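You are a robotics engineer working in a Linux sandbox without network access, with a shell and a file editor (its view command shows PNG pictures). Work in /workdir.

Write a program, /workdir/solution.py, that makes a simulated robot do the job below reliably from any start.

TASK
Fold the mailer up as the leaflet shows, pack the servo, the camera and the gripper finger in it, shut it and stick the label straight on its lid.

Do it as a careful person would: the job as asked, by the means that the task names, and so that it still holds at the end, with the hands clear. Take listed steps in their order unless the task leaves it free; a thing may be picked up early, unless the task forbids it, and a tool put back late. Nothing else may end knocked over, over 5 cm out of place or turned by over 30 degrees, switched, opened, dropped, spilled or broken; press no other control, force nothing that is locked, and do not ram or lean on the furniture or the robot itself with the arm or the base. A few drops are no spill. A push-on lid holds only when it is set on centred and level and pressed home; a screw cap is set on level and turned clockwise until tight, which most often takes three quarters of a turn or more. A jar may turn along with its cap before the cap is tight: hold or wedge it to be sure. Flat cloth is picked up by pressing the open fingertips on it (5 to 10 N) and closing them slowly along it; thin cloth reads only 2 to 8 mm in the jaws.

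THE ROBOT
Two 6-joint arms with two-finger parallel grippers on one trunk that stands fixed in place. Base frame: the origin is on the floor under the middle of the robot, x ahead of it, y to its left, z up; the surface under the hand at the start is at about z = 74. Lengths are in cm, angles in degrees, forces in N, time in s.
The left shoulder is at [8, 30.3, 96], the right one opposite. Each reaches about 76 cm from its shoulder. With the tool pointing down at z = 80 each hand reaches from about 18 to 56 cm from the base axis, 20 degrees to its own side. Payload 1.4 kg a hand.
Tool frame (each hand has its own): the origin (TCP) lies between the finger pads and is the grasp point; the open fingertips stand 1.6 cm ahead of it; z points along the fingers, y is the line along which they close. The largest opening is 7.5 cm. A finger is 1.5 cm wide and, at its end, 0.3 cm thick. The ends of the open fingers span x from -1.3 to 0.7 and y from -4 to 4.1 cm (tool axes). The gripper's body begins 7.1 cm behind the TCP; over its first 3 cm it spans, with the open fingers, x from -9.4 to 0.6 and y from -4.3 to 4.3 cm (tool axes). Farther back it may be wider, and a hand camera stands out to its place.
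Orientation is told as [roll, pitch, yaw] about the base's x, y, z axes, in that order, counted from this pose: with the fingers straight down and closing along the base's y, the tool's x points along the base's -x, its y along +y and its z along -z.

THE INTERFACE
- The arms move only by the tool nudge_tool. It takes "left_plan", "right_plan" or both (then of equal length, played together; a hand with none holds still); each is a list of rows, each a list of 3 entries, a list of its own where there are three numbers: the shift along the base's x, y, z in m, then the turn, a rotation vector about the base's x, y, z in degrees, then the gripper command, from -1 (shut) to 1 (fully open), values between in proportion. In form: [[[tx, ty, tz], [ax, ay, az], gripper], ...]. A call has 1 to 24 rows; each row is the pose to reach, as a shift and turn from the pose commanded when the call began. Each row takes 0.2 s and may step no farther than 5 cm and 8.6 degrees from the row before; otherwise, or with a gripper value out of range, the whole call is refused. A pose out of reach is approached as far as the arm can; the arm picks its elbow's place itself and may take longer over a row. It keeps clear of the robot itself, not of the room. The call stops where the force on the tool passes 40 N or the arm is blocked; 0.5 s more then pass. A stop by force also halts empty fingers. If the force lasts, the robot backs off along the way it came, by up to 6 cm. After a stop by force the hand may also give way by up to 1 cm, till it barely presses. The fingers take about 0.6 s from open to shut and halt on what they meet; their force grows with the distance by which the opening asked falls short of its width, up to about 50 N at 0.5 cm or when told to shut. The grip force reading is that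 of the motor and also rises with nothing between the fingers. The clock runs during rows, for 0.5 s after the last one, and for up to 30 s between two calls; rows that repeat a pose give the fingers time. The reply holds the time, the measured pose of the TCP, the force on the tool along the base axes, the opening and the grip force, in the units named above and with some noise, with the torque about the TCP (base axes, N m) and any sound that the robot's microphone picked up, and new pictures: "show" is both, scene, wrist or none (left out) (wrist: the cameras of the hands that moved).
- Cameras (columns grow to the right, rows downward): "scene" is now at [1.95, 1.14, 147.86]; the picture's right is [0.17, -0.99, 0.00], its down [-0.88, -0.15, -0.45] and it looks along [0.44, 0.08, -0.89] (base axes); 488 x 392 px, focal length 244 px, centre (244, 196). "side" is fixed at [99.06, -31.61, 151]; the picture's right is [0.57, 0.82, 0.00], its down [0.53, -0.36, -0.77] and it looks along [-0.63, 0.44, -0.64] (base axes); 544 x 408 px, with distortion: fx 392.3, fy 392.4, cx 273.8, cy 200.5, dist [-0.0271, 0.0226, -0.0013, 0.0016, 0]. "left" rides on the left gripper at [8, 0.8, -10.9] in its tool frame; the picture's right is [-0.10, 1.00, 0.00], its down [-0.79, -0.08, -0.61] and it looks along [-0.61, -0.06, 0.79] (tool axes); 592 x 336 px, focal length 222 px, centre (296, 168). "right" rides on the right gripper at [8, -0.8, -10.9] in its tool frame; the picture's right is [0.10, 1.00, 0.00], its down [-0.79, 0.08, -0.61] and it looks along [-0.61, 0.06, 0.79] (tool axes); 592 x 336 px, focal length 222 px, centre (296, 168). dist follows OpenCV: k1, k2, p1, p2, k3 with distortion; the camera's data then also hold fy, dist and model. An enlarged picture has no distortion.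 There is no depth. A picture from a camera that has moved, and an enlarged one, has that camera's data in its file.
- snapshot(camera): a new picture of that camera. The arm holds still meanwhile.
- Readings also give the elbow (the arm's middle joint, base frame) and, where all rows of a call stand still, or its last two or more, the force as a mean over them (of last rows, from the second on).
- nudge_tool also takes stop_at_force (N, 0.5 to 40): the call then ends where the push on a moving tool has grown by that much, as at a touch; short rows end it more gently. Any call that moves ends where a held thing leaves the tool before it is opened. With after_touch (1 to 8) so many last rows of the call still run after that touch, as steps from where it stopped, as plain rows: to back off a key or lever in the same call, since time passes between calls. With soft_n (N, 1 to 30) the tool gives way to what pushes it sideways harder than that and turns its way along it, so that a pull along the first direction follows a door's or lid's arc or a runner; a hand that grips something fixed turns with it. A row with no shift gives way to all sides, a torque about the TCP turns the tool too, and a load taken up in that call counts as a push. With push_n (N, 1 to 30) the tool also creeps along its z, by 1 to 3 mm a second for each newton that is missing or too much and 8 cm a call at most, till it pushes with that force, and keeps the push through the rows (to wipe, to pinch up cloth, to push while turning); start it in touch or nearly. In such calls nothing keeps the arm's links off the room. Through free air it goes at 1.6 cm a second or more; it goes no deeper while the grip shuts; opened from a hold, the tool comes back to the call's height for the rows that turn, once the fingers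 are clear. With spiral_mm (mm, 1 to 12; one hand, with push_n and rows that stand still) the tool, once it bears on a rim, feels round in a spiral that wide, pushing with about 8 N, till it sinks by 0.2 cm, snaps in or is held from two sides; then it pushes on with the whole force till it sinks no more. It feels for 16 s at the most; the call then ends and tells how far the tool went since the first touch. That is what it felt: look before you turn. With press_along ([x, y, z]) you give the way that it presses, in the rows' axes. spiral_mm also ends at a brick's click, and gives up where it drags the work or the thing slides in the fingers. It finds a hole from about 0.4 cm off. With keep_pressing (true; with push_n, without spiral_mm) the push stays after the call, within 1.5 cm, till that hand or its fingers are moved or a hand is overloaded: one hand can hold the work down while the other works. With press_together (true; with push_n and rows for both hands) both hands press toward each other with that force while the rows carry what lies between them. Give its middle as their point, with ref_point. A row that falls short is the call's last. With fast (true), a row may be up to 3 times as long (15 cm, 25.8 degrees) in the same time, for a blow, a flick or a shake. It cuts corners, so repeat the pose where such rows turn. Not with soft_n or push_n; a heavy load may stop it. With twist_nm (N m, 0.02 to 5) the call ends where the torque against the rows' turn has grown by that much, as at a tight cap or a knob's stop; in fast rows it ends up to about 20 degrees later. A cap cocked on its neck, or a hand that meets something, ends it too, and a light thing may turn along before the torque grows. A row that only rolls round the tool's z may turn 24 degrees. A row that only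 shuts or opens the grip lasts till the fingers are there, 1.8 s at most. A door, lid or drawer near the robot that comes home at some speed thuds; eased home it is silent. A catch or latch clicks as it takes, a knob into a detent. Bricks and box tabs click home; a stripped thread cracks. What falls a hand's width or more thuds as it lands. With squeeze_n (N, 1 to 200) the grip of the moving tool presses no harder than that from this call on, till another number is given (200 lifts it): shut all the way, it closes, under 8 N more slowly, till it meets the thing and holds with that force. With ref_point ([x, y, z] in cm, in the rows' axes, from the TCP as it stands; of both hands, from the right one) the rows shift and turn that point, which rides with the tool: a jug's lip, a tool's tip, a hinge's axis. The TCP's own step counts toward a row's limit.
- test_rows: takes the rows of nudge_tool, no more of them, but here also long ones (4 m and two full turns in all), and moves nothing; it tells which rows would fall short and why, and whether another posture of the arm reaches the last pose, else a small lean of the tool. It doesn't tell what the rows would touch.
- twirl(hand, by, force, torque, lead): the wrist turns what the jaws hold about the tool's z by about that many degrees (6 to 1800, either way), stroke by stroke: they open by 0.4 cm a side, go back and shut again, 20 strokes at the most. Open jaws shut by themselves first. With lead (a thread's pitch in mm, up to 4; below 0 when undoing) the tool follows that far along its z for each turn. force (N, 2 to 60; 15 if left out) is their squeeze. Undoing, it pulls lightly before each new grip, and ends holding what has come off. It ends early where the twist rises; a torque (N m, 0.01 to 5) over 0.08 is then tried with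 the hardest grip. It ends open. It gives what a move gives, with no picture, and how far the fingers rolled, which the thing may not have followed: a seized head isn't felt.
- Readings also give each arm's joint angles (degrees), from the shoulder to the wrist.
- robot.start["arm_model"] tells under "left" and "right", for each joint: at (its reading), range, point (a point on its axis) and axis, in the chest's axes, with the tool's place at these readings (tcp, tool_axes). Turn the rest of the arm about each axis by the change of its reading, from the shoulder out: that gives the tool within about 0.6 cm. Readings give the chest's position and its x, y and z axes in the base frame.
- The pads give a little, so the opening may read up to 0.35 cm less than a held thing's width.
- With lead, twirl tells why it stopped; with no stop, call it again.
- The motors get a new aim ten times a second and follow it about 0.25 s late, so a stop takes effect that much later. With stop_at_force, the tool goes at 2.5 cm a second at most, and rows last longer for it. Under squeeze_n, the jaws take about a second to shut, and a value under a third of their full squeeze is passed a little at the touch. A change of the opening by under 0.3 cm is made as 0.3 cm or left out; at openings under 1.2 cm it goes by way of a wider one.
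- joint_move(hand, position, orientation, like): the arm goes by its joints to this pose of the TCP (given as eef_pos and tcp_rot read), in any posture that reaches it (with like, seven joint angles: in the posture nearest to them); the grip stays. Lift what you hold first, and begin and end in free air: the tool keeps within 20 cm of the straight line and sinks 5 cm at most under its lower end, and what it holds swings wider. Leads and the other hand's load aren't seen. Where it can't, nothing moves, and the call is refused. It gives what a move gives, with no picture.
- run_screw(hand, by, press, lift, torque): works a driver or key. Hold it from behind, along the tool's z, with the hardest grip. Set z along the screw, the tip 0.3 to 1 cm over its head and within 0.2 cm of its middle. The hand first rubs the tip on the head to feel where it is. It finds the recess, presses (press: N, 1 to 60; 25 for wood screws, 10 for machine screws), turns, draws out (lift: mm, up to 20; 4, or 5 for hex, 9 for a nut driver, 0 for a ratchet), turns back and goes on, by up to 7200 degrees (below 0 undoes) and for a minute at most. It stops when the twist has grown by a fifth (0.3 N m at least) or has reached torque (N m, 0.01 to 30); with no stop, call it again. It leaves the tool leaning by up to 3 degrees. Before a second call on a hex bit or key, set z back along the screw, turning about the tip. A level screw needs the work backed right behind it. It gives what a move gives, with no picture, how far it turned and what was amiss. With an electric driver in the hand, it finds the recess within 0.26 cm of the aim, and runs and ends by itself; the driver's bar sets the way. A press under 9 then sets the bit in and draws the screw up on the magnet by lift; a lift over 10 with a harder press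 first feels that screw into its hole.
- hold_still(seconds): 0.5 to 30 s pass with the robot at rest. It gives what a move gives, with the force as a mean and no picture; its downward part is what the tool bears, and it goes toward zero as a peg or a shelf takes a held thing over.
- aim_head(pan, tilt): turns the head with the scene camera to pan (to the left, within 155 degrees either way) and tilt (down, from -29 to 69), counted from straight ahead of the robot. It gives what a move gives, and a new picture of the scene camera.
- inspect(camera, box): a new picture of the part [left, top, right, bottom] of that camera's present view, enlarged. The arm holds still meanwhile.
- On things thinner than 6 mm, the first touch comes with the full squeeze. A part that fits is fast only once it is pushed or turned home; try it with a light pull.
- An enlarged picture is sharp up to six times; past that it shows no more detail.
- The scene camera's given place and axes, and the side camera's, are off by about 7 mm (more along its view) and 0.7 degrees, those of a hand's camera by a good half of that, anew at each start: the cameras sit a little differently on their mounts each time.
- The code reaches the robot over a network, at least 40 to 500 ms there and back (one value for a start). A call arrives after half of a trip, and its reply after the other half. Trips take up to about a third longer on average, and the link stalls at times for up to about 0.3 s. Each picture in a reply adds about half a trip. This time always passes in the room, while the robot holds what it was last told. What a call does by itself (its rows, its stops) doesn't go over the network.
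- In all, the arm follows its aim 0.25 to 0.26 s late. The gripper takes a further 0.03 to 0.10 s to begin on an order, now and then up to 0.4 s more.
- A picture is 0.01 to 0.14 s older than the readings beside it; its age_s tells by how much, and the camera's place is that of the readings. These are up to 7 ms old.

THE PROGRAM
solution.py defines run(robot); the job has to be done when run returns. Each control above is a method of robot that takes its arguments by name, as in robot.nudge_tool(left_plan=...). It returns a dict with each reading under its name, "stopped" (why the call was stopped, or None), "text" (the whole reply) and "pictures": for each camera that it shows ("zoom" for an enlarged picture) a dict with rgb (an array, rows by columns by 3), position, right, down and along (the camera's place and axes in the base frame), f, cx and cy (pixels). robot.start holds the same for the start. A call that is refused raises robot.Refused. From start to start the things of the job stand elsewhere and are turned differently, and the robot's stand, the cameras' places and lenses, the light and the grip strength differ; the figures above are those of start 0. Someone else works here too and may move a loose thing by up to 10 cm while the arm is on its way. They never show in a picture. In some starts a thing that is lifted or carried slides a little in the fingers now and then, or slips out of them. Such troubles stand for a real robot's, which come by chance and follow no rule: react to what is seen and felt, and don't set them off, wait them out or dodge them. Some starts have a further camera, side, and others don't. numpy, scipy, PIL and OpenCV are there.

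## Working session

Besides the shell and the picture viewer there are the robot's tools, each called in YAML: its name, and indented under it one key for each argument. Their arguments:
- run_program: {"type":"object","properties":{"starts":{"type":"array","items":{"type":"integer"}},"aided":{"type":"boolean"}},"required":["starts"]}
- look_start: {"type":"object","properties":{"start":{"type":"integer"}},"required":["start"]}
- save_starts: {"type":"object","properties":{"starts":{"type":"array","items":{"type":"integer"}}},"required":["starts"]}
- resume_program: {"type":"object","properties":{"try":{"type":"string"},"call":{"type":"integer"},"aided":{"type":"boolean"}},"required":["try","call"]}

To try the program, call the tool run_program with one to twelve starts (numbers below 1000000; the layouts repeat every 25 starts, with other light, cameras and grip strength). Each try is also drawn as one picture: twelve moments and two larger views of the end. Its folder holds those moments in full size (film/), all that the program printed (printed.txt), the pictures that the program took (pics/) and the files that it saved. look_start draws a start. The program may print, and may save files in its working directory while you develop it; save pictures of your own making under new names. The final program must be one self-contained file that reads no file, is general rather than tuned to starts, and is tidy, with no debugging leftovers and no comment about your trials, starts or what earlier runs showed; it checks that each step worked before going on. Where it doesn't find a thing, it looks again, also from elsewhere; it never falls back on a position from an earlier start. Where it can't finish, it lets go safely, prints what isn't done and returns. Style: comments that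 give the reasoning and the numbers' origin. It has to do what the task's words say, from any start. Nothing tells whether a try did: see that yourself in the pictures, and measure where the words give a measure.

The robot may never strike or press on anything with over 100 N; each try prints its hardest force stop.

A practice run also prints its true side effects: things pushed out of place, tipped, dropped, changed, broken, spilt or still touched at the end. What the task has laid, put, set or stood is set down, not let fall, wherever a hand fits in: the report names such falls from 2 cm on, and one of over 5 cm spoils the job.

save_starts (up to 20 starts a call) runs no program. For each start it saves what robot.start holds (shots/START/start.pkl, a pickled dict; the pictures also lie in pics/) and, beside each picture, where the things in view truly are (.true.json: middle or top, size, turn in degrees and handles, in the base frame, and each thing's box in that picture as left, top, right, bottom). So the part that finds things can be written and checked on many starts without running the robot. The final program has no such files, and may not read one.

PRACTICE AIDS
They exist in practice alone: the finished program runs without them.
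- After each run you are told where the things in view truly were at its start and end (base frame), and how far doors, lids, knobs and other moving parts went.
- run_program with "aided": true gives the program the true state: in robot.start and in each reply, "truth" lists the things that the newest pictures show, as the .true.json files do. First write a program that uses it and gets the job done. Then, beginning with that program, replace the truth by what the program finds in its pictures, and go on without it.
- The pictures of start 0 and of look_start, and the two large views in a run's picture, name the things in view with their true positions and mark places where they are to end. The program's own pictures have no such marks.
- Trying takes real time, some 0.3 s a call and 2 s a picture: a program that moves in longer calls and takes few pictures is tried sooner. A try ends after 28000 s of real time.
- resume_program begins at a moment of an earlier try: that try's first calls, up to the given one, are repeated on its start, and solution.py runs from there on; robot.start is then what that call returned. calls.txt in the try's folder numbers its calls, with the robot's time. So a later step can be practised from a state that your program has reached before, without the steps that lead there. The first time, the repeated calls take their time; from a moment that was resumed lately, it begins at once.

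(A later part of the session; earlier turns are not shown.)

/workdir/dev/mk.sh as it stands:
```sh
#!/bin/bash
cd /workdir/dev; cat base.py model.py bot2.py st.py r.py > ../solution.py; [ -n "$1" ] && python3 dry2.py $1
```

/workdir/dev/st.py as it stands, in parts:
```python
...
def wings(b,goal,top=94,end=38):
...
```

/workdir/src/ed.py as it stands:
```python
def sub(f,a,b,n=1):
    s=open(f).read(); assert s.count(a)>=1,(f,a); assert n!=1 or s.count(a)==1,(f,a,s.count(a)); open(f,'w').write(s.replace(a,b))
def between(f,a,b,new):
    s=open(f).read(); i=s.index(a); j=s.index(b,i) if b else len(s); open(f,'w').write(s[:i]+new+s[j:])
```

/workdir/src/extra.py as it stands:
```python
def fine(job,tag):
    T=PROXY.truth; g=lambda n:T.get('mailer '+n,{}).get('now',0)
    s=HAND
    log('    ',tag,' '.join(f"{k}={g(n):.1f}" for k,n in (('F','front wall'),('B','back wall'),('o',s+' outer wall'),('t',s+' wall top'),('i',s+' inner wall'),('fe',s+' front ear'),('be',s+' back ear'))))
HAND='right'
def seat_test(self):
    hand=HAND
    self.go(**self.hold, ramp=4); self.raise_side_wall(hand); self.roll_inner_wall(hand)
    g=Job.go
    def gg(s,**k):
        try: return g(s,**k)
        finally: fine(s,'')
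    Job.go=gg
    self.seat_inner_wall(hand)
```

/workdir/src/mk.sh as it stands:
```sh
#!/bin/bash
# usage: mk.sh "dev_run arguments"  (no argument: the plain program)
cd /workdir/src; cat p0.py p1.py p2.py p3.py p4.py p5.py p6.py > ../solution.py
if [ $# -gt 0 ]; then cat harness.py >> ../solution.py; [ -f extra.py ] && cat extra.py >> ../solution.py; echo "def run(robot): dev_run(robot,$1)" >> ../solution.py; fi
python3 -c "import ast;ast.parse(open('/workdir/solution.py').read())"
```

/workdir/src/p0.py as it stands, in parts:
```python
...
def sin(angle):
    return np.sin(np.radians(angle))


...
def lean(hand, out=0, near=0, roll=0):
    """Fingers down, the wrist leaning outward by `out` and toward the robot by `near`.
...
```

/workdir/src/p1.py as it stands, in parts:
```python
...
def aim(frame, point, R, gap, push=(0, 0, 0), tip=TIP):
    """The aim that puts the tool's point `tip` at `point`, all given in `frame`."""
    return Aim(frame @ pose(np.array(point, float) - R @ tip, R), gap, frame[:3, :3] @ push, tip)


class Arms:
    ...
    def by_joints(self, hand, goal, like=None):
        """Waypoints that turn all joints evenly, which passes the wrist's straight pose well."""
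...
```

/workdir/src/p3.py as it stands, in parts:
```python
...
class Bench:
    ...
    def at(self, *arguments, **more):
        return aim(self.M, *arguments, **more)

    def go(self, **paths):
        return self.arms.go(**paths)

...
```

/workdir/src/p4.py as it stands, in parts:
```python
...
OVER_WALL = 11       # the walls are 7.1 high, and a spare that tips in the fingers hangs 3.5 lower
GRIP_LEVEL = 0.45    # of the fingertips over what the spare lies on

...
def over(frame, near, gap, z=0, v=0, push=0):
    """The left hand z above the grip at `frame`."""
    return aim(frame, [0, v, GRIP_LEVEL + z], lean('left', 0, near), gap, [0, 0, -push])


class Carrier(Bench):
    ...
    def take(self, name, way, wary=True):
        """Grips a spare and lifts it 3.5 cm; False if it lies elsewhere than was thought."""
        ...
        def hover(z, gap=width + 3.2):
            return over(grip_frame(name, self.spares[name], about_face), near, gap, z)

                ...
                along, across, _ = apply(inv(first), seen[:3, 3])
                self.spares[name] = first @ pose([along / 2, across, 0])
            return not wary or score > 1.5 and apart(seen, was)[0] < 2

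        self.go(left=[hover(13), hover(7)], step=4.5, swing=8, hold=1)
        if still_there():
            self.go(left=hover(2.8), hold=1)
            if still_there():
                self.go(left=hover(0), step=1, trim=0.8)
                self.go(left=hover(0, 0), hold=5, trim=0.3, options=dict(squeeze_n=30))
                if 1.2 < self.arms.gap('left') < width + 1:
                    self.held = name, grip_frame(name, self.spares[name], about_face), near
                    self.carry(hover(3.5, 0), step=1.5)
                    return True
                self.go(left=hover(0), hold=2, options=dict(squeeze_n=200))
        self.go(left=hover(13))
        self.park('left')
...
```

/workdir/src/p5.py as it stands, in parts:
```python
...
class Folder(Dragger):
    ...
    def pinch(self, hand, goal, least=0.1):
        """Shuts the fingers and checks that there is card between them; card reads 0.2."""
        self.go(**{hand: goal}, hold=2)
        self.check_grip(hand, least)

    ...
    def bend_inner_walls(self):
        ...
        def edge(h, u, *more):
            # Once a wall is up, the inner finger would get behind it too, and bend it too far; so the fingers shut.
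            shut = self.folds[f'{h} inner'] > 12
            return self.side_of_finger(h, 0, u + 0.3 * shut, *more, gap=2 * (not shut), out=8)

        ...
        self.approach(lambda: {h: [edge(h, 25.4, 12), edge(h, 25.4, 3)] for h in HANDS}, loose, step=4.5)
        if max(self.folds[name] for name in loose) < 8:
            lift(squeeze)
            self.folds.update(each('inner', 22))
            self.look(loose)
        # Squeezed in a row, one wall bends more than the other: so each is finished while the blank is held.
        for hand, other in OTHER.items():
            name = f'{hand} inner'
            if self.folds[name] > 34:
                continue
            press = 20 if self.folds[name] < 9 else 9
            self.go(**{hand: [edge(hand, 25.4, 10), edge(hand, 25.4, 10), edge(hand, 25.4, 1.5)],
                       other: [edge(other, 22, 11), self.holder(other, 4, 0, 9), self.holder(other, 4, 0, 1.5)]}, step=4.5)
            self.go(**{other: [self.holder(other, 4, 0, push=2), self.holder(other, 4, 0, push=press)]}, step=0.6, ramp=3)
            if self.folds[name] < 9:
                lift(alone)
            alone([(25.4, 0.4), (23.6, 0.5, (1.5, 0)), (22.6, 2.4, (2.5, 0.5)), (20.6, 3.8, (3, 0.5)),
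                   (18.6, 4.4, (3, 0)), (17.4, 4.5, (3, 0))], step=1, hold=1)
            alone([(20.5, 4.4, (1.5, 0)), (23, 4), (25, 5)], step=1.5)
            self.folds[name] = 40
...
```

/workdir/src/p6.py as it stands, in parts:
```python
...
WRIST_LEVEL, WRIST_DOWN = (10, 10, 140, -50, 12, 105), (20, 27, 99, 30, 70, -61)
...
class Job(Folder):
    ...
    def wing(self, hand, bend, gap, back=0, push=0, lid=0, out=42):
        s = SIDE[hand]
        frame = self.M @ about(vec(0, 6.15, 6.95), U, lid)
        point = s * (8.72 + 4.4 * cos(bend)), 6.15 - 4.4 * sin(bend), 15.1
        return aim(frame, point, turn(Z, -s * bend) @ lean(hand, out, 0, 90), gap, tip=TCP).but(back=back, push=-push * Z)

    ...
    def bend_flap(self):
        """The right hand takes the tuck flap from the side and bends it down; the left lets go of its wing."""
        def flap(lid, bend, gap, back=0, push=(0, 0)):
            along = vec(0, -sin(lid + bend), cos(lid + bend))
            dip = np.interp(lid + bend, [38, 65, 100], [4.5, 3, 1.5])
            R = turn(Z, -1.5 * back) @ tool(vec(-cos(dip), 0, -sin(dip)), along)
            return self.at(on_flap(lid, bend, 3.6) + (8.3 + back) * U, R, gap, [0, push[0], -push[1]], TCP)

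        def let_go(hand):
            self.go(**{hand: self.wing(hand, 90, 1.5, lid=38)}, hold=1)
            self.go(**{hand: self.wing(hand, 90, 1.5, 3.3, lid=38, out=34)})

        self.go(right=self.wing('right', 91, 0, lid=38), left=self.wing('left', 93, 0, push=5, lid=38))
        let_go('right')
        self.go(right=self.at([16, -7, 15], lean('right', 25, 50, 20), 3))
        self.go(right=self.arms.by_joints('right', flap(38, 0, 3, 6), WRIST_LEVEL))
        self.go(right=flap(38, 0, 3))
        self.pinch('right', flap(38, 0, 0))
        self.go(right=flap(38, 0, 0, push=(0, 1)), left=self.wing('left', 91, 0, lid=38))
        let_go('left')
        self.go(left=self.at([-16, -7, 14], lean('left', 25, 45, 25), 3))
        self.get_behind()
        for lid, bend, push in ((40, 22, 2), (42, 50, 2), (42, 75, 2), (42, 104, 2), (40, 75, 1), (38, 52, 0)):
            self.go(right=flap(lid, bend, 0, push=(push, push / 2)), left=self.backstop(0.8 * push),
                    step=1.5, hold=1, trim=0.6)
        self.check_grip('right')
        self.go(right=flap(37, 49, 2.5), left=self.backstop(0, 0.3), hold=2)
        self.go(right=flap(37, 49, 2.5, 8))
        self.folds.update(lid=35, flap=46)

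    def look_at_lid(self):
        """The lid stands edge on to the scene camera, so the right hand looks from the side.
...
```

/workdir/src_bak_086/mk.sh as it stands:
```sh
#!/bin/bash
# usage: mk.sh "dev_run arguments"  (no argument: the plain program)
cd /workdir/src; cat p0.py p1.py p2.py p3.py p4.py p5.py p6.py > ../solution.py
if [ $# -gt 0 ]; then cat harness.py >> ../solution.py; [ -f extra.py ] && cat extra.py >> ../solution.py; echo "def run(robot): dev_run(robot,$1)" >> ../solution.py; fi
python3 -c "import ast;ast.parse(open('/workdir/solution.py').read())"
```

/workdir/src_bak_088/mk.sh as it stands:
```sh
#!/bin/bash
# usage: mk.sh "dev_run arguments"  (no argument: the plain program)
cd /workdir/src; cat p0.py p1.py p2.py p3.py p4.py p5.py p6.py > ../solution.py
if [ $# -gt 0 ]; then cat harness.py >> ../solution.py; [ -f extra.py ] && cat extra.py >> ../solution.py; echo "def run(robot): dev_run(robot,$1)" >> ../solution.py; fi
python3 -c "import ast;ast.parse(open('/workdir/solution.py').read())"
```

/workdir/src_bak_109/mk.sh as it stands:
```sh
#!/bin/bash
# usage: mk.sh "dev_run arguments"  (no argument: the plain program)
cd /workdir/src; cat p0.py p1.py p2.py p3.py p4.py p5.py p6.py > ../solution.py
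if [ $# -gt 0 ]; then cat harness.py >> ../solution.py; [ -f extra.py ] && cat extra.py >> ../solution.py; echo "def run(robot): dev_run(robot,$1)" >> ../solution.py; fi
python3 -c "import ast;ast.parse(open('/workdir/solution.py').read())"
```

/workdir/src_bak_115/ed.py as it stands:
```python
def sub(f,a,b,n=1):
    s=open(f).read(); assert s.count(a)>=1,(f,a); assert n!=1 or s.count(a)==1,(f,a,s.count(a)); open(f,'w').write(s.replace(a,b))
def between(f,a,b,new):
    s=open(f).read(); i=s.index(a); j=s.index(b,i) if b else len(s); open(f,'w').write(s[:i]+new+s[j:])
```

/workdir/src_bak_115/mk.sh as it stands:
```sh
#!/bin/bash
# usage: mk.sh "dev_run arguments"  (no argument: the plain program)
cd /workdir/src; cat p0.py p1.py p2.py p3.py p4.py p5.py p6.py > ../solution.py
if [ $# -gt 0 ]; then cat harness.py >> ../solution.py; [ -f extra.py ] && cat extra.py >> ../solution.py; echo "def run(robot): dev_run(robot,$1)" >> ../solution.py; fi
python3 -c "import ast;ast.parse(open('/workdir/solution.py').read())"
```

```bash
cd /workdir/src; python3 - <<'E'
from ed import *
sub('p5.py','''            if self.folds[name] > 34:
                continue
''','''            if self.folds[name] > 34:
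                self.go(**{hand: edge(hand, 25.4, 10)})
                continue
''')
E
cd ..; awk '/=== 13,0/,/=== 14,0/' runs/115_start250/log.txt | cut -c1-230; awk '/=== 13,0/,/=== 14,0/' runs/115_start269/log.txt | cut -c1-230 | head -20; grep -n "SPARES = " -A22 src/p2.py
```

```text
=== 13,0 packing the gripper finger call 333 t 654 00:29:07
334   l[-35.9,-17.6,26.0] e[-0.1,0,0] F[0,-1,-2] g00 r[40.2,-18.1,25.8] e[0,0,-0.2] F[1,0,-1] g00  
335 LOOK [ 42.7   1.6 -87.6] err [0.1 0.3 0.4] n 146 moved 
336 SPOT gripper finger 3.65 [  41.1   46.9 -156. ] err [-0.3  0.2 -0. ]
337   l[-46.2,2.3,7.4] e[0,-0.3,-0.1] F[0,1,1] g5.84  
338 SPOT gripper finger 3.09 [  41.6   47.3 -156. ] err [ 0.2  0.6 -0. ]
339   l[-46.4,2.6,3.2] e[0,-0.3,-0.1] F[-1,0,1] g5.84  
340 SPOT gripper finger 3.50 [  42.    47.6 -156. ] err [ 0.6  0.9 -0. ]
343   l[-46.6,3.1,0.8] e[0,0,0] F[0,0,0] g5.84  stopped in row 3 (left hand): the force on the tool passed its limit at 40 N (the readings are from after the 
FAILED Stopped('a move ended early: stopped in row 3 (left hand): the force on the tool passed its limit at 40 N (the readings are from after the stop); the commanded pose is now the measured one')
344   l[-46.5,3.1,0.8] e[0,0,0] F[1,-1,3] g7.01  
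345   r[38.8,-19.3,25.7] e[-0.1,0,-0.1] F[0,-1,0] g1.20  
346   l[-45.4,0,4.5] e[-0.1,0,0.1] F[0,2,-2] g7.03  
347   l[-45.3,-0.1,10.6] e[0,-0.1,0.1] F[0,0,-1] g7.03  
348   l[-36.9,-16.0,25.9] e[0.2,0.1,-0.1] F[0,0,0] g00 r[38.8,-19.4,26.0] e[0,0,0] F[0,0,0] g00  
=== 13,0 packing the gripper finger call 348 t 675 00:29:43
349   l[-37.0,-16.0,26.0] e[0.2,0.1,0] F[0,0,0] g00 r[38.8,-19.4,26.0] e[0,0,0] F[-1,0,0] g00  
350 LOOK [ 42.7   1.6 -87.6] err [0.1 0.3 0.4] n 146  
351 SPOT gripper finger 3.63 [  41.1   46.8 -156. ] err [-0.3  0.1 -0. ]
352   l[-46.2,2.3,7.5] e[-0.1,-0.2,0] F[0,0,2] g5.82  
353 SPOT gripper finger 3.10 [  41.5   47.3 -154. ] err [0.1 0.6 2. ]
354   l[-46.4,2.5,3.1] e[0,-0.2,-0.1] F[0,-1,1] g5.82  
355 SPOT gripper finger 3.51 [  42.    47.6 -156. ] err [ 0.6  0.9 -0. ]
356   l[-46.6,3.0,0.8] e[0,0,0.3] F[4,-5,7] g5.80  
357   l[-47.0,3.2,0.7] e[-0.3,0.2,0.3] F[1,-2,4] g2.54  GRI(41.4,47.0,0.9,-154) 
358   l[-46.7,2.8,3.8] e[0,-0.1,-0.1] F[0,0,-2] g2.54  GRI(41.1,46.7,4.0,-155,t1) 
359   l[-17.1,0.8,4.2] e[-0.1,-0.2,0] F[-1,-1,0] g2.54  GRI(39.8,18.2,4.6,-177) 
360 LOOK [ 42.7   1.6 -87.3] err [0.1 0.3 0.7] n 141  
361   l[0.1,1.2,11.5] e[0,-0.2,-0.2] F[-2,-2,0] g2.54  GRI(40.6,1.0,11.9,-177,t1) 
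362 LOOK [ 42.7   1.6 -87.1] err [0.1 0.3 0.9] n 117  
363   l[0,2.3,3.5] e[-0.2,-0.3,-0.2] F[0,1,1] g2.54  GRI(41.7,1.1,3.8,-176,t1) 
364   l[-0.2,2.7,1.8] e[-0.4,-0.3,-0.4] F[-1,-2,1] g2.54  GRI(42.1,1.3,2.1,-176,t1) 
365   l[0.3,2.9,1.0] e[0.1,-0.1,0.2] F[0,-1,4] g2.54  GRI(42.4,1.0,1.3,-177,t1) 
366   l[0.3,3.1,1.1] e[0.1,0.1,0.4] F[-2,-1,1] g3.63  
367   l[0.2,3.1,3.8] e[0,0.1,0.1] F[0,-1,0] g3.63  
368   l[-15.1,-1.2,12.8] e[-0.1,-0.2,0] F[0,1,0] g3.63  
=== 14,0 checking what is packed call 368 t 705 00:30:45
=== 13,0 packing the gripper finger call 318 t 564 00:25:00
319   l[-35.7,-17.4,26.0] e[-0.1,0.1,0] F[0,-1,-2] g00 r[40.5,-17.4,26.0] e[0.1,0.2,0] F[0,0,-1] g00  
320 LOOK [ 42.4   1.7 -88.5] err [-0.5 -0.1 -0.5] n 149 moved 
321 SPOT gripper finger 3.65 [  52.4   25.9 -178. ] err [-0.7 -0.2 -0. ]
322   l[-23.9,12.8,7.1] e[-0.1,-0.2,-0.4] F[0,0,1] g5.85  
323 SPOT gripper finger 3.06 [  52.9   26.1 -178. ] err [-0.2 -0.  -0. ]
324   l[-24.1,13.1,3.1] e[0,-0.1,-0.1] F[1,-1,2] g5.85  
325 SPOT gripper finger 3.48 [ 53.3  26.3 180. ] err [ 0.2  0.2 -2. ]
326   l[-24.2,13.8,0.9] e[0,0.3,0.4] F[1,2,0] g5.85  
327   l[-24.2,13.9,0.7] e[0,0.4,0.2] F[0,0,0] g2.54  
328   l[-24.3,13.4,3.8] e[0,-0.1,-0.2] F[0,0,-1] g2.54  GRI(52.5,26.3,4.0,-178,t1) 
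329   l[-16.8,0.8,3.9] e[0.2,-0.2,-0.4] F[-1,-1,-2] g2.54  GRI(40.3,18.5,4.2,-178,t1) 
330 LOOK [ 42.3   1.7 -88.3] err [-0.6 -0.1 -0.3] n 143  
331   l[0.3,1.3,11.6] e[0.1,-0.1,-0.2] F[0,-1,0] g2.54  GRI(40.9,1.3,12.0,-178,t1) 
332 LOOK [ 42.4   1.7 -87.9] err [-0.5 -0.1  0.1] n 120  
333   l[0.1,2.5,3.6] e[-0.1,-0.1,-0.1] F[0,-1,1] g2.54  GRI(42.1,1.4,3.9,-178,t1) 
334   l[-0.1,2.7,1.8] e[-0.3,-0.3,-0.4] F[-1,0,-1] g2.54  GRI(42.3,1.7,2.0,-178,t2) 
335   l[0.3,2.8,0.9] e[0.1,-0.2,0.2] F[-1,-2,5] g2.54  GRI(42.6,1.3,1.3,-178,t2) 
336   l[0.4,3.1,1.1] e[0.2,0.1,0.4] F[-2,-2,0] g3.63  GRI(42.6,1.3,1.2,-178) 
337   l[0.5,3.3,3.9] e[0.3,0.3,0.1] F[2,1,-2] g3.63  CAM(42.6,-3.0,1.2,180) 
363:SPARES = {
364-    'servo': dict(outline=[box(-1.95, 1.95, -2.1, 1.2), box(-2.7, 2.7, 0.2, 0.5), box(0.7, 1.3, 1.2, 2)],
365-                  colours=('dark', 'yellow'), mark=('yellow', [box(-1.5, 1.5, -2, 0.3)]),
366-                  grips=((-0.9, -0.45), (-0.8, -0.45)), width=3.3),
367-    'camera': dict(outline=[box(-3.25, 3.25, -1.55, 1.55)],
368-                   colours=('silver',), mark=('dark', [disc(-2.05, 0, 0.7), disc(2.05, 0, 0.7)]),
369-                   grips=((-1.3, 0), (1.3, 0)), width=3.1),
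370-    'gripper finger': dict(outline=[[(-4, -1.2), (4, -1.4), (4, -0.7), (-1.7, 1.45), (-4, 1.45)]],
371-                           colours=('orange',), mark=('orange', [box(-3.9, -1.7, -1.1, 1.35)]),
372-                           grips=((-2.85, 0.1), (-2.35, 0.1)), width=2.65)}
373-SURE, LIKELY = 2.9, 2.2                # scores of spot_spare; a spare in plain sight gets 3.4
374-LABEL_LEVEL = TABLE + 7.5
375-LABEL = box(-3, 3, -4, 4)             # its free end, at -y, overhangs the feeder
376-FEEDER = box(-6, 6, -1.7, 10.2)       # in the label's frame
377-
378-
379-def spot_spare(view, name, low, high):
380-    """A spare's frame and its score, from 0 to about 4: a coarse search, then a fine one."""
381-    spare = SPARES[name]
382-    yaws = range(0, 360, 12)
383-    for cell in (0.3, 0.1):
384-        chart = Chart(low, high, cell, TABLE + SPARE_HEIGHT)
385-        colour = view.from_above(chart)
```

```bash
cd /workdir/src; python3 - <<'E'
from ed import *
sub('p4.py',"GRIP_LEVEL = 0.45    # of the fingertips over what the spare lies on","GRIP_LEVEL = 0.25    # of the fingertips' lower corners over what the spare lies on")
sub('p4.py',"[0, v, GRIP_LEVEL + z]","[0, v, GRIP_LEVEL + 0.6 * abs(sin(near)) + z]")
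sub('p4.py',"self.go(left=hover(0), step=1, trim=0.8)","self.go(left=hover(0), step=0.6, trim=0.8)")
sub('p6.py','''        self.go(right=self.wing('right', 91, 0, lid=38), left=self.wing('left', 93, 0, push=5, lid=38))
        let_go('right')
        self.go(right=self.at([16, -7, 15], lean('right', 25, 50, 20), 3))
        self.go(right=self.arms.by_joints('right', flap(38, 0, 3, 6), WRIST_LEVEL))
        self.go(right=flap(38, 0, 3))
        self.pinch('right', flap(38, 0, 0))
        self.go(right=flap(38, 0, 0, push=(0, 1)), left=self.wing('left', 91, 0, lid=38))
        let_go('left')
        self.go(left=self.at([-16, -7, 14], lean('left', 25, 45, 25), 3))
''','''        def take(lid, bend):
            self.go(right=self.arms.by_joints('right', flap(lid, bend, 3, 6), WRIST_LEVEL))
            self.go(right=flap(lid, bend, 3))
            self.pinch('right', flap(lid, bend, 0))

        if self.arms.aim['left'].push.any():
            self.go(right=self.wing('right', 91, 0, lid=38), left=self.wing('left', 93, 0, push=5, lid=38))
            let_go('right')
            self.go(right=self.at([16, -7, 15], lean('right', 25, 50, 20), 3))
            take(38, 0)
            self.go(right=flap(38, 0, 0, push=(0, 1)), left=self.wing('left', 91, 0, lid=38))
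            let_go('left')
            self.go(left=self.at([-16, -7, 14], lean('left', 25, 45, 25), 3))
        else:
            # The hands have backed off after some trouble, and the lid rests on its wings.
            self.look_at_lid()
            take(self.folds['lid'], self.folds['flap'])
''')
E
rm extra.py; ./mk.sh; cat dry.py | head -100; time python3 dry.py "[0,19,2,9]" -q
```

```text
# kinematic dry run of the whole job with vision replaced by the truth: dry.py layouts [-v] [-u until]
import sys,os,pickle,time,traceback
sys.path.insert(0,'/workdir/src'); sys.path.insert(0,'/workdir/dev')
import fake
from lay import truth
from scipy.spatial import cKDTree
exec(''.join(open(f'/workdir/src/p{i}.py').read() for i in range(7)))
EDGES=[19.5,20,30,20,21,21,20.5,22,21.5,18,19,18,19.5,19,27,20.5,31.5,20,19.5,19,25,21,25.5,18.5,24.5]
verbose='-v' in sys.argv; until=int(sys.argv[sys.argv.index('-u')+1]) if '-u' in sys.argv else 99
class Dry(Job):
    def calibrate(s,*a):
        if a: return s.park()
        T=s.T; s.M=flat(*T['mailer']['centre'][:2],T['mailer']['yaw']); s.park()
    def survey(s):
        T=s.T; s.edge=EDGES[s.n]; s.spares={k:flat(*T[k]['centre'][:2],T[k]['yaw']) for k in SPARES}; s.label=flat(*T['label']['centre'][:2],T['label']['yaw'],81.5)
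        s.fixtures[:,:31]=PLATE
        v=View(s.arms.robot.start['pictures']['scene']); c=v.from_above(ROOM); P=ROOM.points()
        # leaflet: white cells at the back left, extended to the left
        w=cv2.morphologyEx((c['silver']&(c['white'])&(P[...,0]>50)&(P[...,1]>5)).astype(np.uint8),cv2.MORPH_OPEN,np.ones((3,3)))
        x,y=LEAF[s.n]; s.fixtures*=0; s.raise_fixtures((P[...,0]>x)&(P[...,1]>y)|(P[...,1]>YMAX[s.n]))
    def look(s,loose=None):
        for k in loose or (): s.folds.setdefault(k,0)
        return False
    def find_spare(s,*a): pass
    def find_label(s): pass
    def snap(s,c): pass
    def zoom(s,*a): pass
    def check_grip(s,*a): pass
    def check_packed(s): pass
    def look_at_lid(s):
        s.go(right=s.arms.by_joints('right', s.at([21, -4, 19], lean('right', 14, 12, 90), 7.5), WRIST_DOWN)); return s.folds['lid']>60
    def check_follows(s,*a,**k): pass
    def set_aside(s,name,k):
        was=place(s.spares[name]); Job.set_aside(s,name,k); print('   aside',name,was,'->',place(s.spares[name]))
    def stroke(s,route):
        was=place(s.M); Job.stroke(s,route); print('   stroke',was,'->',place(s.M))
    def take(s,name,way,**k):
        s.cur=name; print('   take',name,way); return Job.take(s,name,way)
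    def against(s,*a,**k):
        Job.against(s,*a,**k)
        if s.folds.get('front')==0: s.folds['front']=15
    def bears(s,h): return True
    def seat_inner_wall(s,h):
        s.click=True; Job.seat_inner_wall(s,h)
LEAF={0:(58,10),1:(60,12),2:(73,13),3:(59,14),4:(62,9),5:(64,21),6:(60,2),7:(62,14),8:(63,2),9:(55,11),10:(57,18),11:(55,0),12:(60,11),13:(58,6),14:(69,11),15:(61,8),16:(73,10),17:(58,0),18:(59,11),19:(58,9),20:(66,14),21:(61,7),22:(67,18),23:(57,21),24:(66,13)}
YMAX=[62,58,55,63,56,70,50,60,49,59,67,48,60,52,59,54,57,48,58,57,63,54,66,70,61]
spot_spare=lambda v,name,lo,hi:(3.5,J.spares[name])
fit_label=lambda v,f,r:(f,1)
spot_held_label=lambda v,f:(f,1)
CLOUD=[]
for o in OUTLINES:
    g=np.stack(np.meshgrid(np.arange(o[:,0].min(),o[:,0].max()+.01,.4),np.arange(o[:,1].min(),o[:,1].max()+.01,.4)),-1).reshape(-1,2)
    CLOUD.append(raised(np.array([p for p in g if cv2.pointPolygonTest(o.astype(np.float32),tuple(map(float,p)),True)>-0.02]),.14))
def watch(h,parts,T,gap):
    out=[]
    if J.label is None: return out
    H=J.heights(0,(),mailer=False)
    for k,p in parts.items():
        u=ROOM.at(H,p); d=(p[:,2]-TABLE-u)[(u>0)&(u!=PLATE)]
        if len(d) and d.min()<0.3 and k not in('upper',): out.append((f'{h[0]} {k}-fixture',d.min()))
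        if k not in('fa','fb') and p[:,2].min()<TABLE+1 and k!='upper': out.append((f'{h[0]} {k}-table',p[:,2].min()-TABLE))
    if verbose:
        pts=np.vstack([apply(F,c) for F,c in zip(folded(J.M,J.folds),CLOUD)]); ids=np.concatenate([[i]*len(c) for i,c in enumerate(CLOUD)]); tree=cKDTree(pts)
        for k,p in parts.items():
            if k in('fa','fb'): p=p[np.linalg.norm(p-apply(T,[0,0,1.6]),axis=1)>3+gap/2]
            d,i=tree.query(p,distance_upper_bound=0.5)
            if d.min()<0.5: out.append((f'{h[0]} {k}-{list(PANELS)[ids[i[d.argmin()]]]}',d.min()))
    return out
_near=Chain.nearest; LEANS={}
def nearest(self,T,q,tip):
    q=_near(self,T,q,tip); a=apart(self.forward(q),T)[1]
    if a>2.5: k=(R.what,R.n+1,'l' if self.point[0,1]>0 else 'r'); LEANS[k]=max(LEANS.get(k,0),round(a))
    return q
Chain.nearest=nearest
for n in eval(sys.argv[1]):
    LEANS.clear()
    R=fake.Fake(n); R.watch=watch; R.check='-q' not in sys.argv; J=Dry(R); J.T=truth(n); J.n=n; print('#### layout',n)
    if '-r' in sys.argv: R.rec=[]
    call=J.arms.call
    def c(name,**k):
        r=call(name,**k); J.arms.heard+='click'
        if getattr(J,'cur',None) and r['left_finger_gap']<0.1: J.arms.reply=dict(r,left_finger_gap=3)
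        return r
    J.arms.call=c
    try:
        for i,(what,step) in enumerate(J.steps()):
            if i>=until: break
            R.what=what
            if verbose or R.check: print('  =',what,R.n,round(R.r['t']))
            for m in step: m()
        print('   ok',R.n,round(R.r['t']),'work',place(J.work))
    except Failed as e: print('   FAILED',what,e,[f.name for f in traceback.extract_tb(e.__traceback__)][1:-3],traceback.extract_tb(e.__traceback__)[-5].line if len(traceback.extract_tb(e.__traceback__))>4 else '')
    if LEANS: print('   LEANS',LEANS)
    if '-r' in sys.argv: pickle.dump(R.rec,open('/tmp/rec.pkl','wb'))
#### layout 0
   stroke [ 29.7   6.8 -85. ] -> [ 40.   2. -90.]Traceback (most recent call last):
  File "/workdir/src/dry.py", line 90, in <module>
    for m in step: m()
                   ~^^
  File "<string>", line 1466, in bend_inner_walls
  File "<string>", line 950, in approach
  File "<string>", line 1466, in <lambda>
  File "<string>", line 1442, in edge
KeyError: 'left inner'

real	0m2.335s
user	0m2.182s
sys	0m0.162s
```

```bash
cd /workdir/src; python3 - <<'E'
from ed import *
sub('p5.py',"shut = self.folds[f'{h} inner'] > 12","shut = self.folds.get(f'{h} inner', 0) > 12")
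E
./mk.sh; time python3 dry.py "[0,19,2,9]" -q; python3 dry.py "[0]" | tail -40
```

```text
#### layout 0
   stroke [ 29.7   6.8 -85. ] -> [ 40.   2. -90.]
   take servo (0, 22, -1.2)
   take camera (180, 22, -1.2)
   take gripper finger (180, 43, 3)
   ok 297 524 work [ 40.   2. -90.]
#### layout 19
   take gripper finger (180, 20)
   aside gripper finger [  47.3   25.9 -160. ] -> [ 45.  30. 180.]
   stroke [  36.    -4.1 -108. ] -> [ 40.  -4. -90.]
   take servo (180, 29, -0.1)
   take camera (180, 22, -1.2)
   take gripper finger (180, 43, 3)
   ok 308 537 work [ 40.  -4. -90.]
#### layout 2
   take servo (0, 20)
   aside servo [38.4 31.2 81. ] -> [38. 32.  0.]
   stroke [47.7 -8.1 33. ] -> [51.2 -1.6 98.6]
   stroke [51.2 -1.6 98.6] -> [ 49.4   4.1 164.1]
   stroke [ 49.4   4.1 164.1] -> [  46.2    4.7 -130.3]
   stroke [  46.2    4.7 -130.3] -> [ 46.   3. -90.]
   take servo (0, 20)
   aside servo [38. 32.  0.] -> [40. 36.  0.]
   take servo (0, 22, -1.2)
   take camera (0, 22, -1.2)
   take gripper finger (0, 20, -1.6)
   ok 330 580 work [ 46.   3. -90.]
#### layout 9
   stroke [  41.5   -2.2 -100. ] -> [ 40.  -3. -90.]
   take servo (0, -5)
   aside servo [28.5 40.4 28. ] -> [33. 40.  0.]
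   take servo (0, 22, -1.2)
   take camera (180, 22, -1.2)
   take gripper finger (0, 20, -1.6)
   ok 310 540 work [ 40.  -3. -90.]
  = folding the right back ear 91 188
  = folding the right side 105 219
   121 [r fb-fixture -0.9]
   129 [r fb-fixture -0.3]
   138 [r cam-table -0.1]
   139 [r cam-table -2.0] [r body-table 1.0]
   140 [r cam-table -0.7]
   141 [r cam-table -1.7] [r body-table -0.0]
   142 [r cam-table -2.0] [r body-table 1.0]
   143 [r cam-table -1.7] [r body-table -0.0]
   144 [r cam-table -0.2]
  = folding the left side 149 284
   169 [l cam-table 0.2]
   170 [l cam-table -1.5]
   171 [l cam-table -0.3]
   172 [l cam-table -1.0] [l cam-beam 0.8] [l body-table 0.5]
   173 [l cam-table -1.5]
   174 [l cam-table -1.0] [l cam-beam 0.8] [l body-table 0.5]
   175 [l cam-table 0.1]
  = packing the servo 181 330
   take servo (0, 22, -1.2)
  = packing the camera 195 353
   take camera (180, 22, -1.2)
  = packing the gripper finger 209 376
   take gripper finger (180, 43, 3)
  = checking what is packed 223 398
  = bending the wings 223 398
   228 [hands w5-w5 2.3]
  = bending the flap 229 411
   230 [l cam-table 0.4]
   234 [r J6 3.7]
   235 [r J6 3.6]
   236 [r J6 3.6]
   237 [r J6 3.8]
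  = shutting the lid 250 443
  = sticking the label on 273 482
   277 [r fa-fixture -1.4]
   278 [r fa-fixture -0.0]
   295 [hands body-fb 2.9]
   ok 297 524 work [ 40.   2. -90.]
real	0m50.938s
user	0m51.027s
sys	0m0.088s
```

```bash
cd /workdir/src; ./mk.sh "tries=3"; rm -rf ../src_bak_119; cp -r ../src ../src_bak_119
```

```text
(no output)
```

run_program:
  starts: [326,329,330,332,334,335,338,340,342,343,345,348]
  aided: true

```text
start 326: the program ran to its end; ended at 96 s after 39 calls; force stops 0; side effects: none; picture: runs/119_start326/film.png
truly, at the start (base frame, cm): mailer middle [47.2, -1.9, 74.1], turned -158.0 degrees; servo middle [35.4, 14.1, 74.9], turned 149.0 degrees; mailer inside top [47.3, -2.3, 74.3], turned -158.0 degrees; camera middle [39.6, 45.6, 74.9], turned 102.0 degrees; gripper finger middle [42.2, 35.6, 74.9], turned -24.0 degrees; label middle [35.0, -35.0, 81.5], turned -111.0 degrees; label feeder middle [39.0, -36.5, 77.7], turned -111.0 degrees; mailer front wall middle [43.7, 6.9, 74.1], turned to 0.0 degrees (shut 90.0, open 0.0); mailer right front ear middle [32.3, 2.3, 74.1], turned to -0.0 degrees (shut 90.0, open 0.0); mailer right lid wing middle [43.8, -23.7, 74.1], turned to 0.0 degrees (shut 90.0, open 0.0); mailer left front ear middle [55.1, 11.4, 74.1], turned to -0.0 degrees (shut 90.0, open 0.0); mailer right back ear middle [39.3, -15.2, 74.1], turned to 0.0 degrees (shut 90.0, open 0.0); mailer right outer wall middle [34.9, -6.8, 74.1], turned to 0.0 degrees (shut 90.0, open 0.0); mailer right wall top middle [31.4, -8.2, 74.1], turned to 0.0 degrees (shut 90.0, open 0.0); mailer tuck flap middle [57.6, -27.9, 74.1], turned to -0.0 degrees (shut 90.0, open 0.0); mailer right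 inner wall middle [28.0, -9.6, 74.1], turned to 0.0 degrees (shut 90.0, open 0.0)
truly, at the end (base frame, cm): mailer middle [47.2, -1.9, 74.1], turned -158.0 degrees; servo middle [35.4, 14.1, 74.9], turned 149.0 degrees; mailer inside top [47.3, -2.3, 74.3], turned -158.0 degrees; camera middle [39.6, 45.6, 74.9], turned 102.0 degrees; gripper finger middle [42.2, 35.6, 74.9], turned -24.0 degrees; label middle [35.0, -35.0, 81.5], turned -111.0 degrees; label feeder middle [39.0, -36.5, 77.7], turned -111.0 degrees; mailer right lid wing middle [43.8, -23.7, 74.1], turned to 0.0 degrees (shut 90.0, open 0.0); mailer right back ear middle [39.3, -15.2, 74.1], turned to 0.0 degrees (shut 90.0, open 0.0); mailer right inner wall middle [28.0, -9.6, 74.1], turned to 0.0 degrees (shut 90.0, open 0.0); mailer right wall top middle [31.4, -8.2, 74.1], turned to 0.0 degrees (shut 90.0, open 0.0); mailer right outer wall middle [34.9, -6.8, 74.1], turned to 0.0 degrees (shut 90.0, open 0.0); mailer tuck flap middle [57.6, -27.9, 74.1], turned to -0.0 degrees (shut 90.0, open 0.0); mailer lid middle [54.2, -19.5, 74.1], turned to -0.0 degrees (shut 90.0, open 0.0); light switch rocker middle [60.0, 58.4, 119.3], turned to 7.0 degrees (shut -7.0, open 7.0)
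truly, parts that move: mailer front wall turns from 90 (shut) to 0 (open) degrees: 0 at the start, 0 to 0 on the way, 0 at the end; mailer right front ear turns from 90 (shut) to 0 (open) degrees: -0 at the start, -0 to -0 on the way, -0 at the end; mailer right lid wing turns from 90 (shut) to 0 (open) degrees: 0 at the start, 0 to 0 on the way, 0 at the end; mailer left front ear turns from 90 (shut) to 0 (open) degrees: -0 at the start, -0 to -0 on the way, -0 at the end; mailer right back ear turns from 90 (shut) to 0 (open) degrees: 0 at the start, 0 to 0 on the way, 0 at the end; mailer right outer wall turns from 90 (shut) to 0 (open) degrees: 0 at the start, 0 to 0 on the way, 0 at the end; mailer right wall top turns from 90 (shut) to 0 (open) degrees: 0 at the start, 0 to 0 on the way, 0 at the end; mailer tuck flap turns from 90 (shut) to 0 (open) degrees: -0 at the start, -0 to -0 on the way, -0 at the end
STOP Failed("the hands' cameras do not agree on the mailer's outline")

start 329: the program ran to its end; ended at 923 s after 447 calls; force stops 0; side effects: none; picture: runs/119_start329/film.png
truly, at the start (base frame, cm): mailer middle [40.9, -19.2, 74.1], turned -27.0 degrees; servo middle [41.3, 38.5, 74.9], turned -83.0 degrees; mailer inside top [41.1, -18.8, 74.3], turned -27.0 degrees; camera middle [48.1, 17.0, 74.9], turned 27.0 degrees; gripper finger middle [38.4, 17.7, 74.9], turned -131.0 degrees; label middle [53.2, -42.4, 81.5], turned -105.0 degrees; mailer left outer wall middle [29.1, -13.2, 74.1], turned to 0.0 degrees (shut 90.0, open 0.0); mailer left wall top middle [25.8, -11.5, 74.1], turned to 0.0 degrees (shut 90.0, open 0.0); mailer left front ear middle [25.8, -22.0, 74.1], turned to -0.0 degrees (shut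 90.0, open 0.0); mailer left lid wing middle [39.5, 2.9, 74.1], turned to 0.0 degrees (shut 90.0, open 0.0); mailer left inner wall middle [22.5, -9.8, 74.1], turned to 0.0 degrees (shut 90.0, open 0.0); mailer left back ear middle [34.3, -5.2, 74.1], turned to 0.0 degrees (shut 90.0, open 0.0); mailer front wall middle [36.6, -27.7, 74.1], turned to 0.0 degrees (shut 90.0, open 0.0); mailer back wall middle [45.3, -10.6, 74.1], turned to -0.0 degrees (shut 90.0, open 0.0); mailer tuck flap middle [53.6, 5.8, 74.1], turned to -0.0 degrees (shut 90.0, open 0.0); mailer lid middle [49.5, -2.3, 74.1], turned to -0.0 degrees (shut 90.0, open 0.0)
truly, at the end (base frame, cm): mailer middle [42.0, 0.9, 74.1], turned -81.0 degrees; servo middle [40.7, 5.7, 75.2], turned 9.0 degrees; mailer inside top [42.4, 0.9, 74.3], turned -81.0 degrees; camera middle [42.0, -4.2, 75.2], turned 5.0 degrees; gripper finger middle [42.1, 0.2, 75.2], turned -169.0 degrees; label middle [42.2, -1.8, 80.9], turned -80.0 degrees; mailer left wall top middle [40.5, 10.3, 81.0], turned to 89.2 degrees (shut 90.0, open 0.0); mailer left front ear middle [37.1, 9.8, 77.5], turned to 89.6 degrees (shut 90.0, open 0.0); mailer left outer wall middle [40.5, 10.6, 77.6], turned to 89.6 degrees (shut 90.0, open 0.0); mailer left lid wing middle [40.7, 9.5, 78.2], turned to 88.9 degrees (shut 90.0, open 0.0); mailer left inner wall middle [40.6, 9.9, 77.6], turned to 90.4 degrees (shut 90.0, open 0.0); mailer right wall top middle [43.4, -8.5, 81.0], turned to 89.7 degrees (shut 90.0, open 0.0); mailer right front ear middle [40.0, -9.0, 77.5], turned to 89.6 degrees (shut 90.0, open 0.0); label feeder middle [57.4, -43.5, 77.7], turned -105.0 degrees; mailer left back ear middle [43.8, 10.8, 77.4],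 turned to 89.6 degrees (shut 90.0, open 0.0); light switch rocker middle [60.0, 53.4, 119.3], turned to 7.0 degrees (shut -7.0, open 7.0)
truly, parts that move: mailer left outer wall turns from 90 (shut) to 0 (open) degrees: 0 at the start, -0.1 to 90.4 on the way, 89.6 at the end; mailer left wall top turns from 90 (shut) to 0 (open) degrees: 0 at the start, -2.2 to 91 on the way, 89.2 at the end; mailer left front ear turns from 90 (shut) to 0 (open) degrees: -0 at the start, -63.7 to 172 on the way, 89.6 at the end; mailer left lid wing turns from 90 (shut) to 0 (open) degrees: 0 at the start, 0 to 95.5 on the way, 88.9 at the end; mailer left inner wall turns from 90 (shut) to 0 (open) degrees: 0 at the start, 0 to 140 on the way, 90.4 at the end; mailer left back ear turns from 90 (shut) to 0 (open) degrees: 0 at the start, 0 to 172 on the way, 89.6 at the end; mailer front wall turns from 90 (shut) to 0 (open) degrees: 0 at the start, 0 to 157.9 on the way, 89.3 at the end; mailer back wall turns from 90 (shut) to 0 (open) degrees: -0 at the start, -0.1 to 91.1 on the way, 91.1 at the end

start 330: the program ran to its end; ended at 877 s after 443 calls; force stops 0; side effects: none; picture: runs/119_start330/film.png
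truly, at the start (base frame, cm): mailer middle [34.2, 8.1, 74.1], turned -110.0 degrees; servo middle [54.1, 45.6, 74.9], turned 45.0 degrees; mailer inside top [34.6, 8.0, 74.3], turned -110.0 degrees; camera middle [57.5, 30.6, 74.9], turned -30.0 degrees; gripper finger middle [40.7, 37.7, 74.9], turned 2.0 degrees; label middle [39.1, -31.7, 81.5], turned -76.0 degrees; mailer right outer wall middle [29.7, -4.3, 74.1], turned to 0.0 degrees (shut 90.0, open 0.0); mailer right wall top middle [28.4, -7.8, 74.1], turned to 0.0 degrees (shut 90.0, open 0.0); mailer right inner wall middle [27.1, -11.3, 74.1], turned to 0.0 degrees (shut 90.0, open 0.0); mailer right front ear middle [21.2, -0.2, 74.1], turned to -0.0 degrees (shut 90.0, open 0.0); mailer right back ear middle [38.9, -6.6, 74.1], turned to 0.0 degrees (shut 90.0, open 0.0); mailer front wall middle [25.3, 11.4, 74.1], turned to 0.0 degrees (shut 90.0, open 0.0); mailer back wall middle [43.2, 4.8, 74.1], turned to -0.0 degrees (shut 90.0, open 0.0); mailer right lid wing middle [48.2, -9.0, 74.1], turned to 0.0 degrees (shut 90.0, open 0.0); mailer lid middle [52.0, 1.6, 74.1], turned to -0.0 degrees (shut 90.0, open 0.0); label feeder middle [43.3, -30.7, 77.7], turned -76.0 degrees
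truly, at the end (base frame, cm): mailer middle [41.9, 1.1, 74.1], turned -77.0 degrees; servo middle [39.9, 5.6, 75.2], turned 13.0 degrees; mailer inside top [42.3, 1.2, 74.3], turned -77.0 degrees; camera middle [42.3, -3.8, 75.2], turned 12.0 degrees; gripper finger middle [42.1, 0.4, 75.2], turned 12.0 degrees; label middle [42.6, -1.4, 80.9], turned -77.0 degrees; label feeder middle [43.3, -30.7, 77.7], turned -76.0 degrees; mailer left wall top middle [39.8, 10.4, 81.0], turned to 88.9 degrees (shut 90.0, open 0.0); mailer left front ear middle [36.5, 9.6, 77.5], turned to 89.6 degrees (shut 90.0, open 0.0); mailer left outer wall middle [39.7, 10.7, 77.6], turned to 89.6 degrees (shut 90.0, open 0.0); mailer left lid wing middle [40.0, 9.7, 78.2], turned to 88.5 degrees (shut 90.0, open 0.0); mailer left inner wall middle [39.9, 10.0, 77.6], turned to 91.1 degrees (shut 90.0, open 0.0); mailer left back ear middle [43.0, 11.1, 77.4], turned to 89.6 degrees (shut 90.0, open 0.0); mailer right front ear middle [40.6, -8.9, 77.5], turned to 89.6 degrees (shut 90.0, open 0.0); mailer right wall top middle [44.0, -8.2, 81.0], turned to 89.0 degrees (shut 90.0, open 0.0); mailer right outer wall middle [44.0, -8.5, 77.6], turned to 89.6 degrees (shut 90.0, open 0.0)
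truly, parts that move: mailer right outer wall turns from 90 (shut) to 0 (open) degrees: 0 at the start, -0.1 to 90.4 on the way, 89.6 at the end; mailer right wall top turns from 90 (shut) to 0 (open) degrees: 0 at the start, -1.9 to 91.8 on the way, 89 at the end; mailer right inner wall turns from 90 (shut) to 0 (open) degrees: 0 at the start, 0 to 135.6 on the way, 91 at the end; mailer right front ear turns from 90 (shut) to 0 (open) degrees: -0 at the start, -39.2 to 172 on the way, 89.6 at the end; mailer right back ear turns from 90 (shut) to 0 (open) degrees: 0 at the start, 0 to 172 on the way, 89.6 at the end; mailer front wall turns from 90 (shut) to 0 (open) degrees: 0 at the start, 0 to 150.6 on the way, 89.3 at the end; mailer back wall turns from 90 (shut) to 0 (open) degrees: -0 at the start, -0.1 to 91.4 on the way, 91.1 at the end; mailer right lid wing turns from 90 (shut) to 0 (open) degrees: 0 at the start, -3 to 95.9 on the way, 88.6 at the end

start 332: the program ran to its end; ended at 896 s after 437 calls; force stops 0; side effects: none; picture: runs/119_start332/film.png
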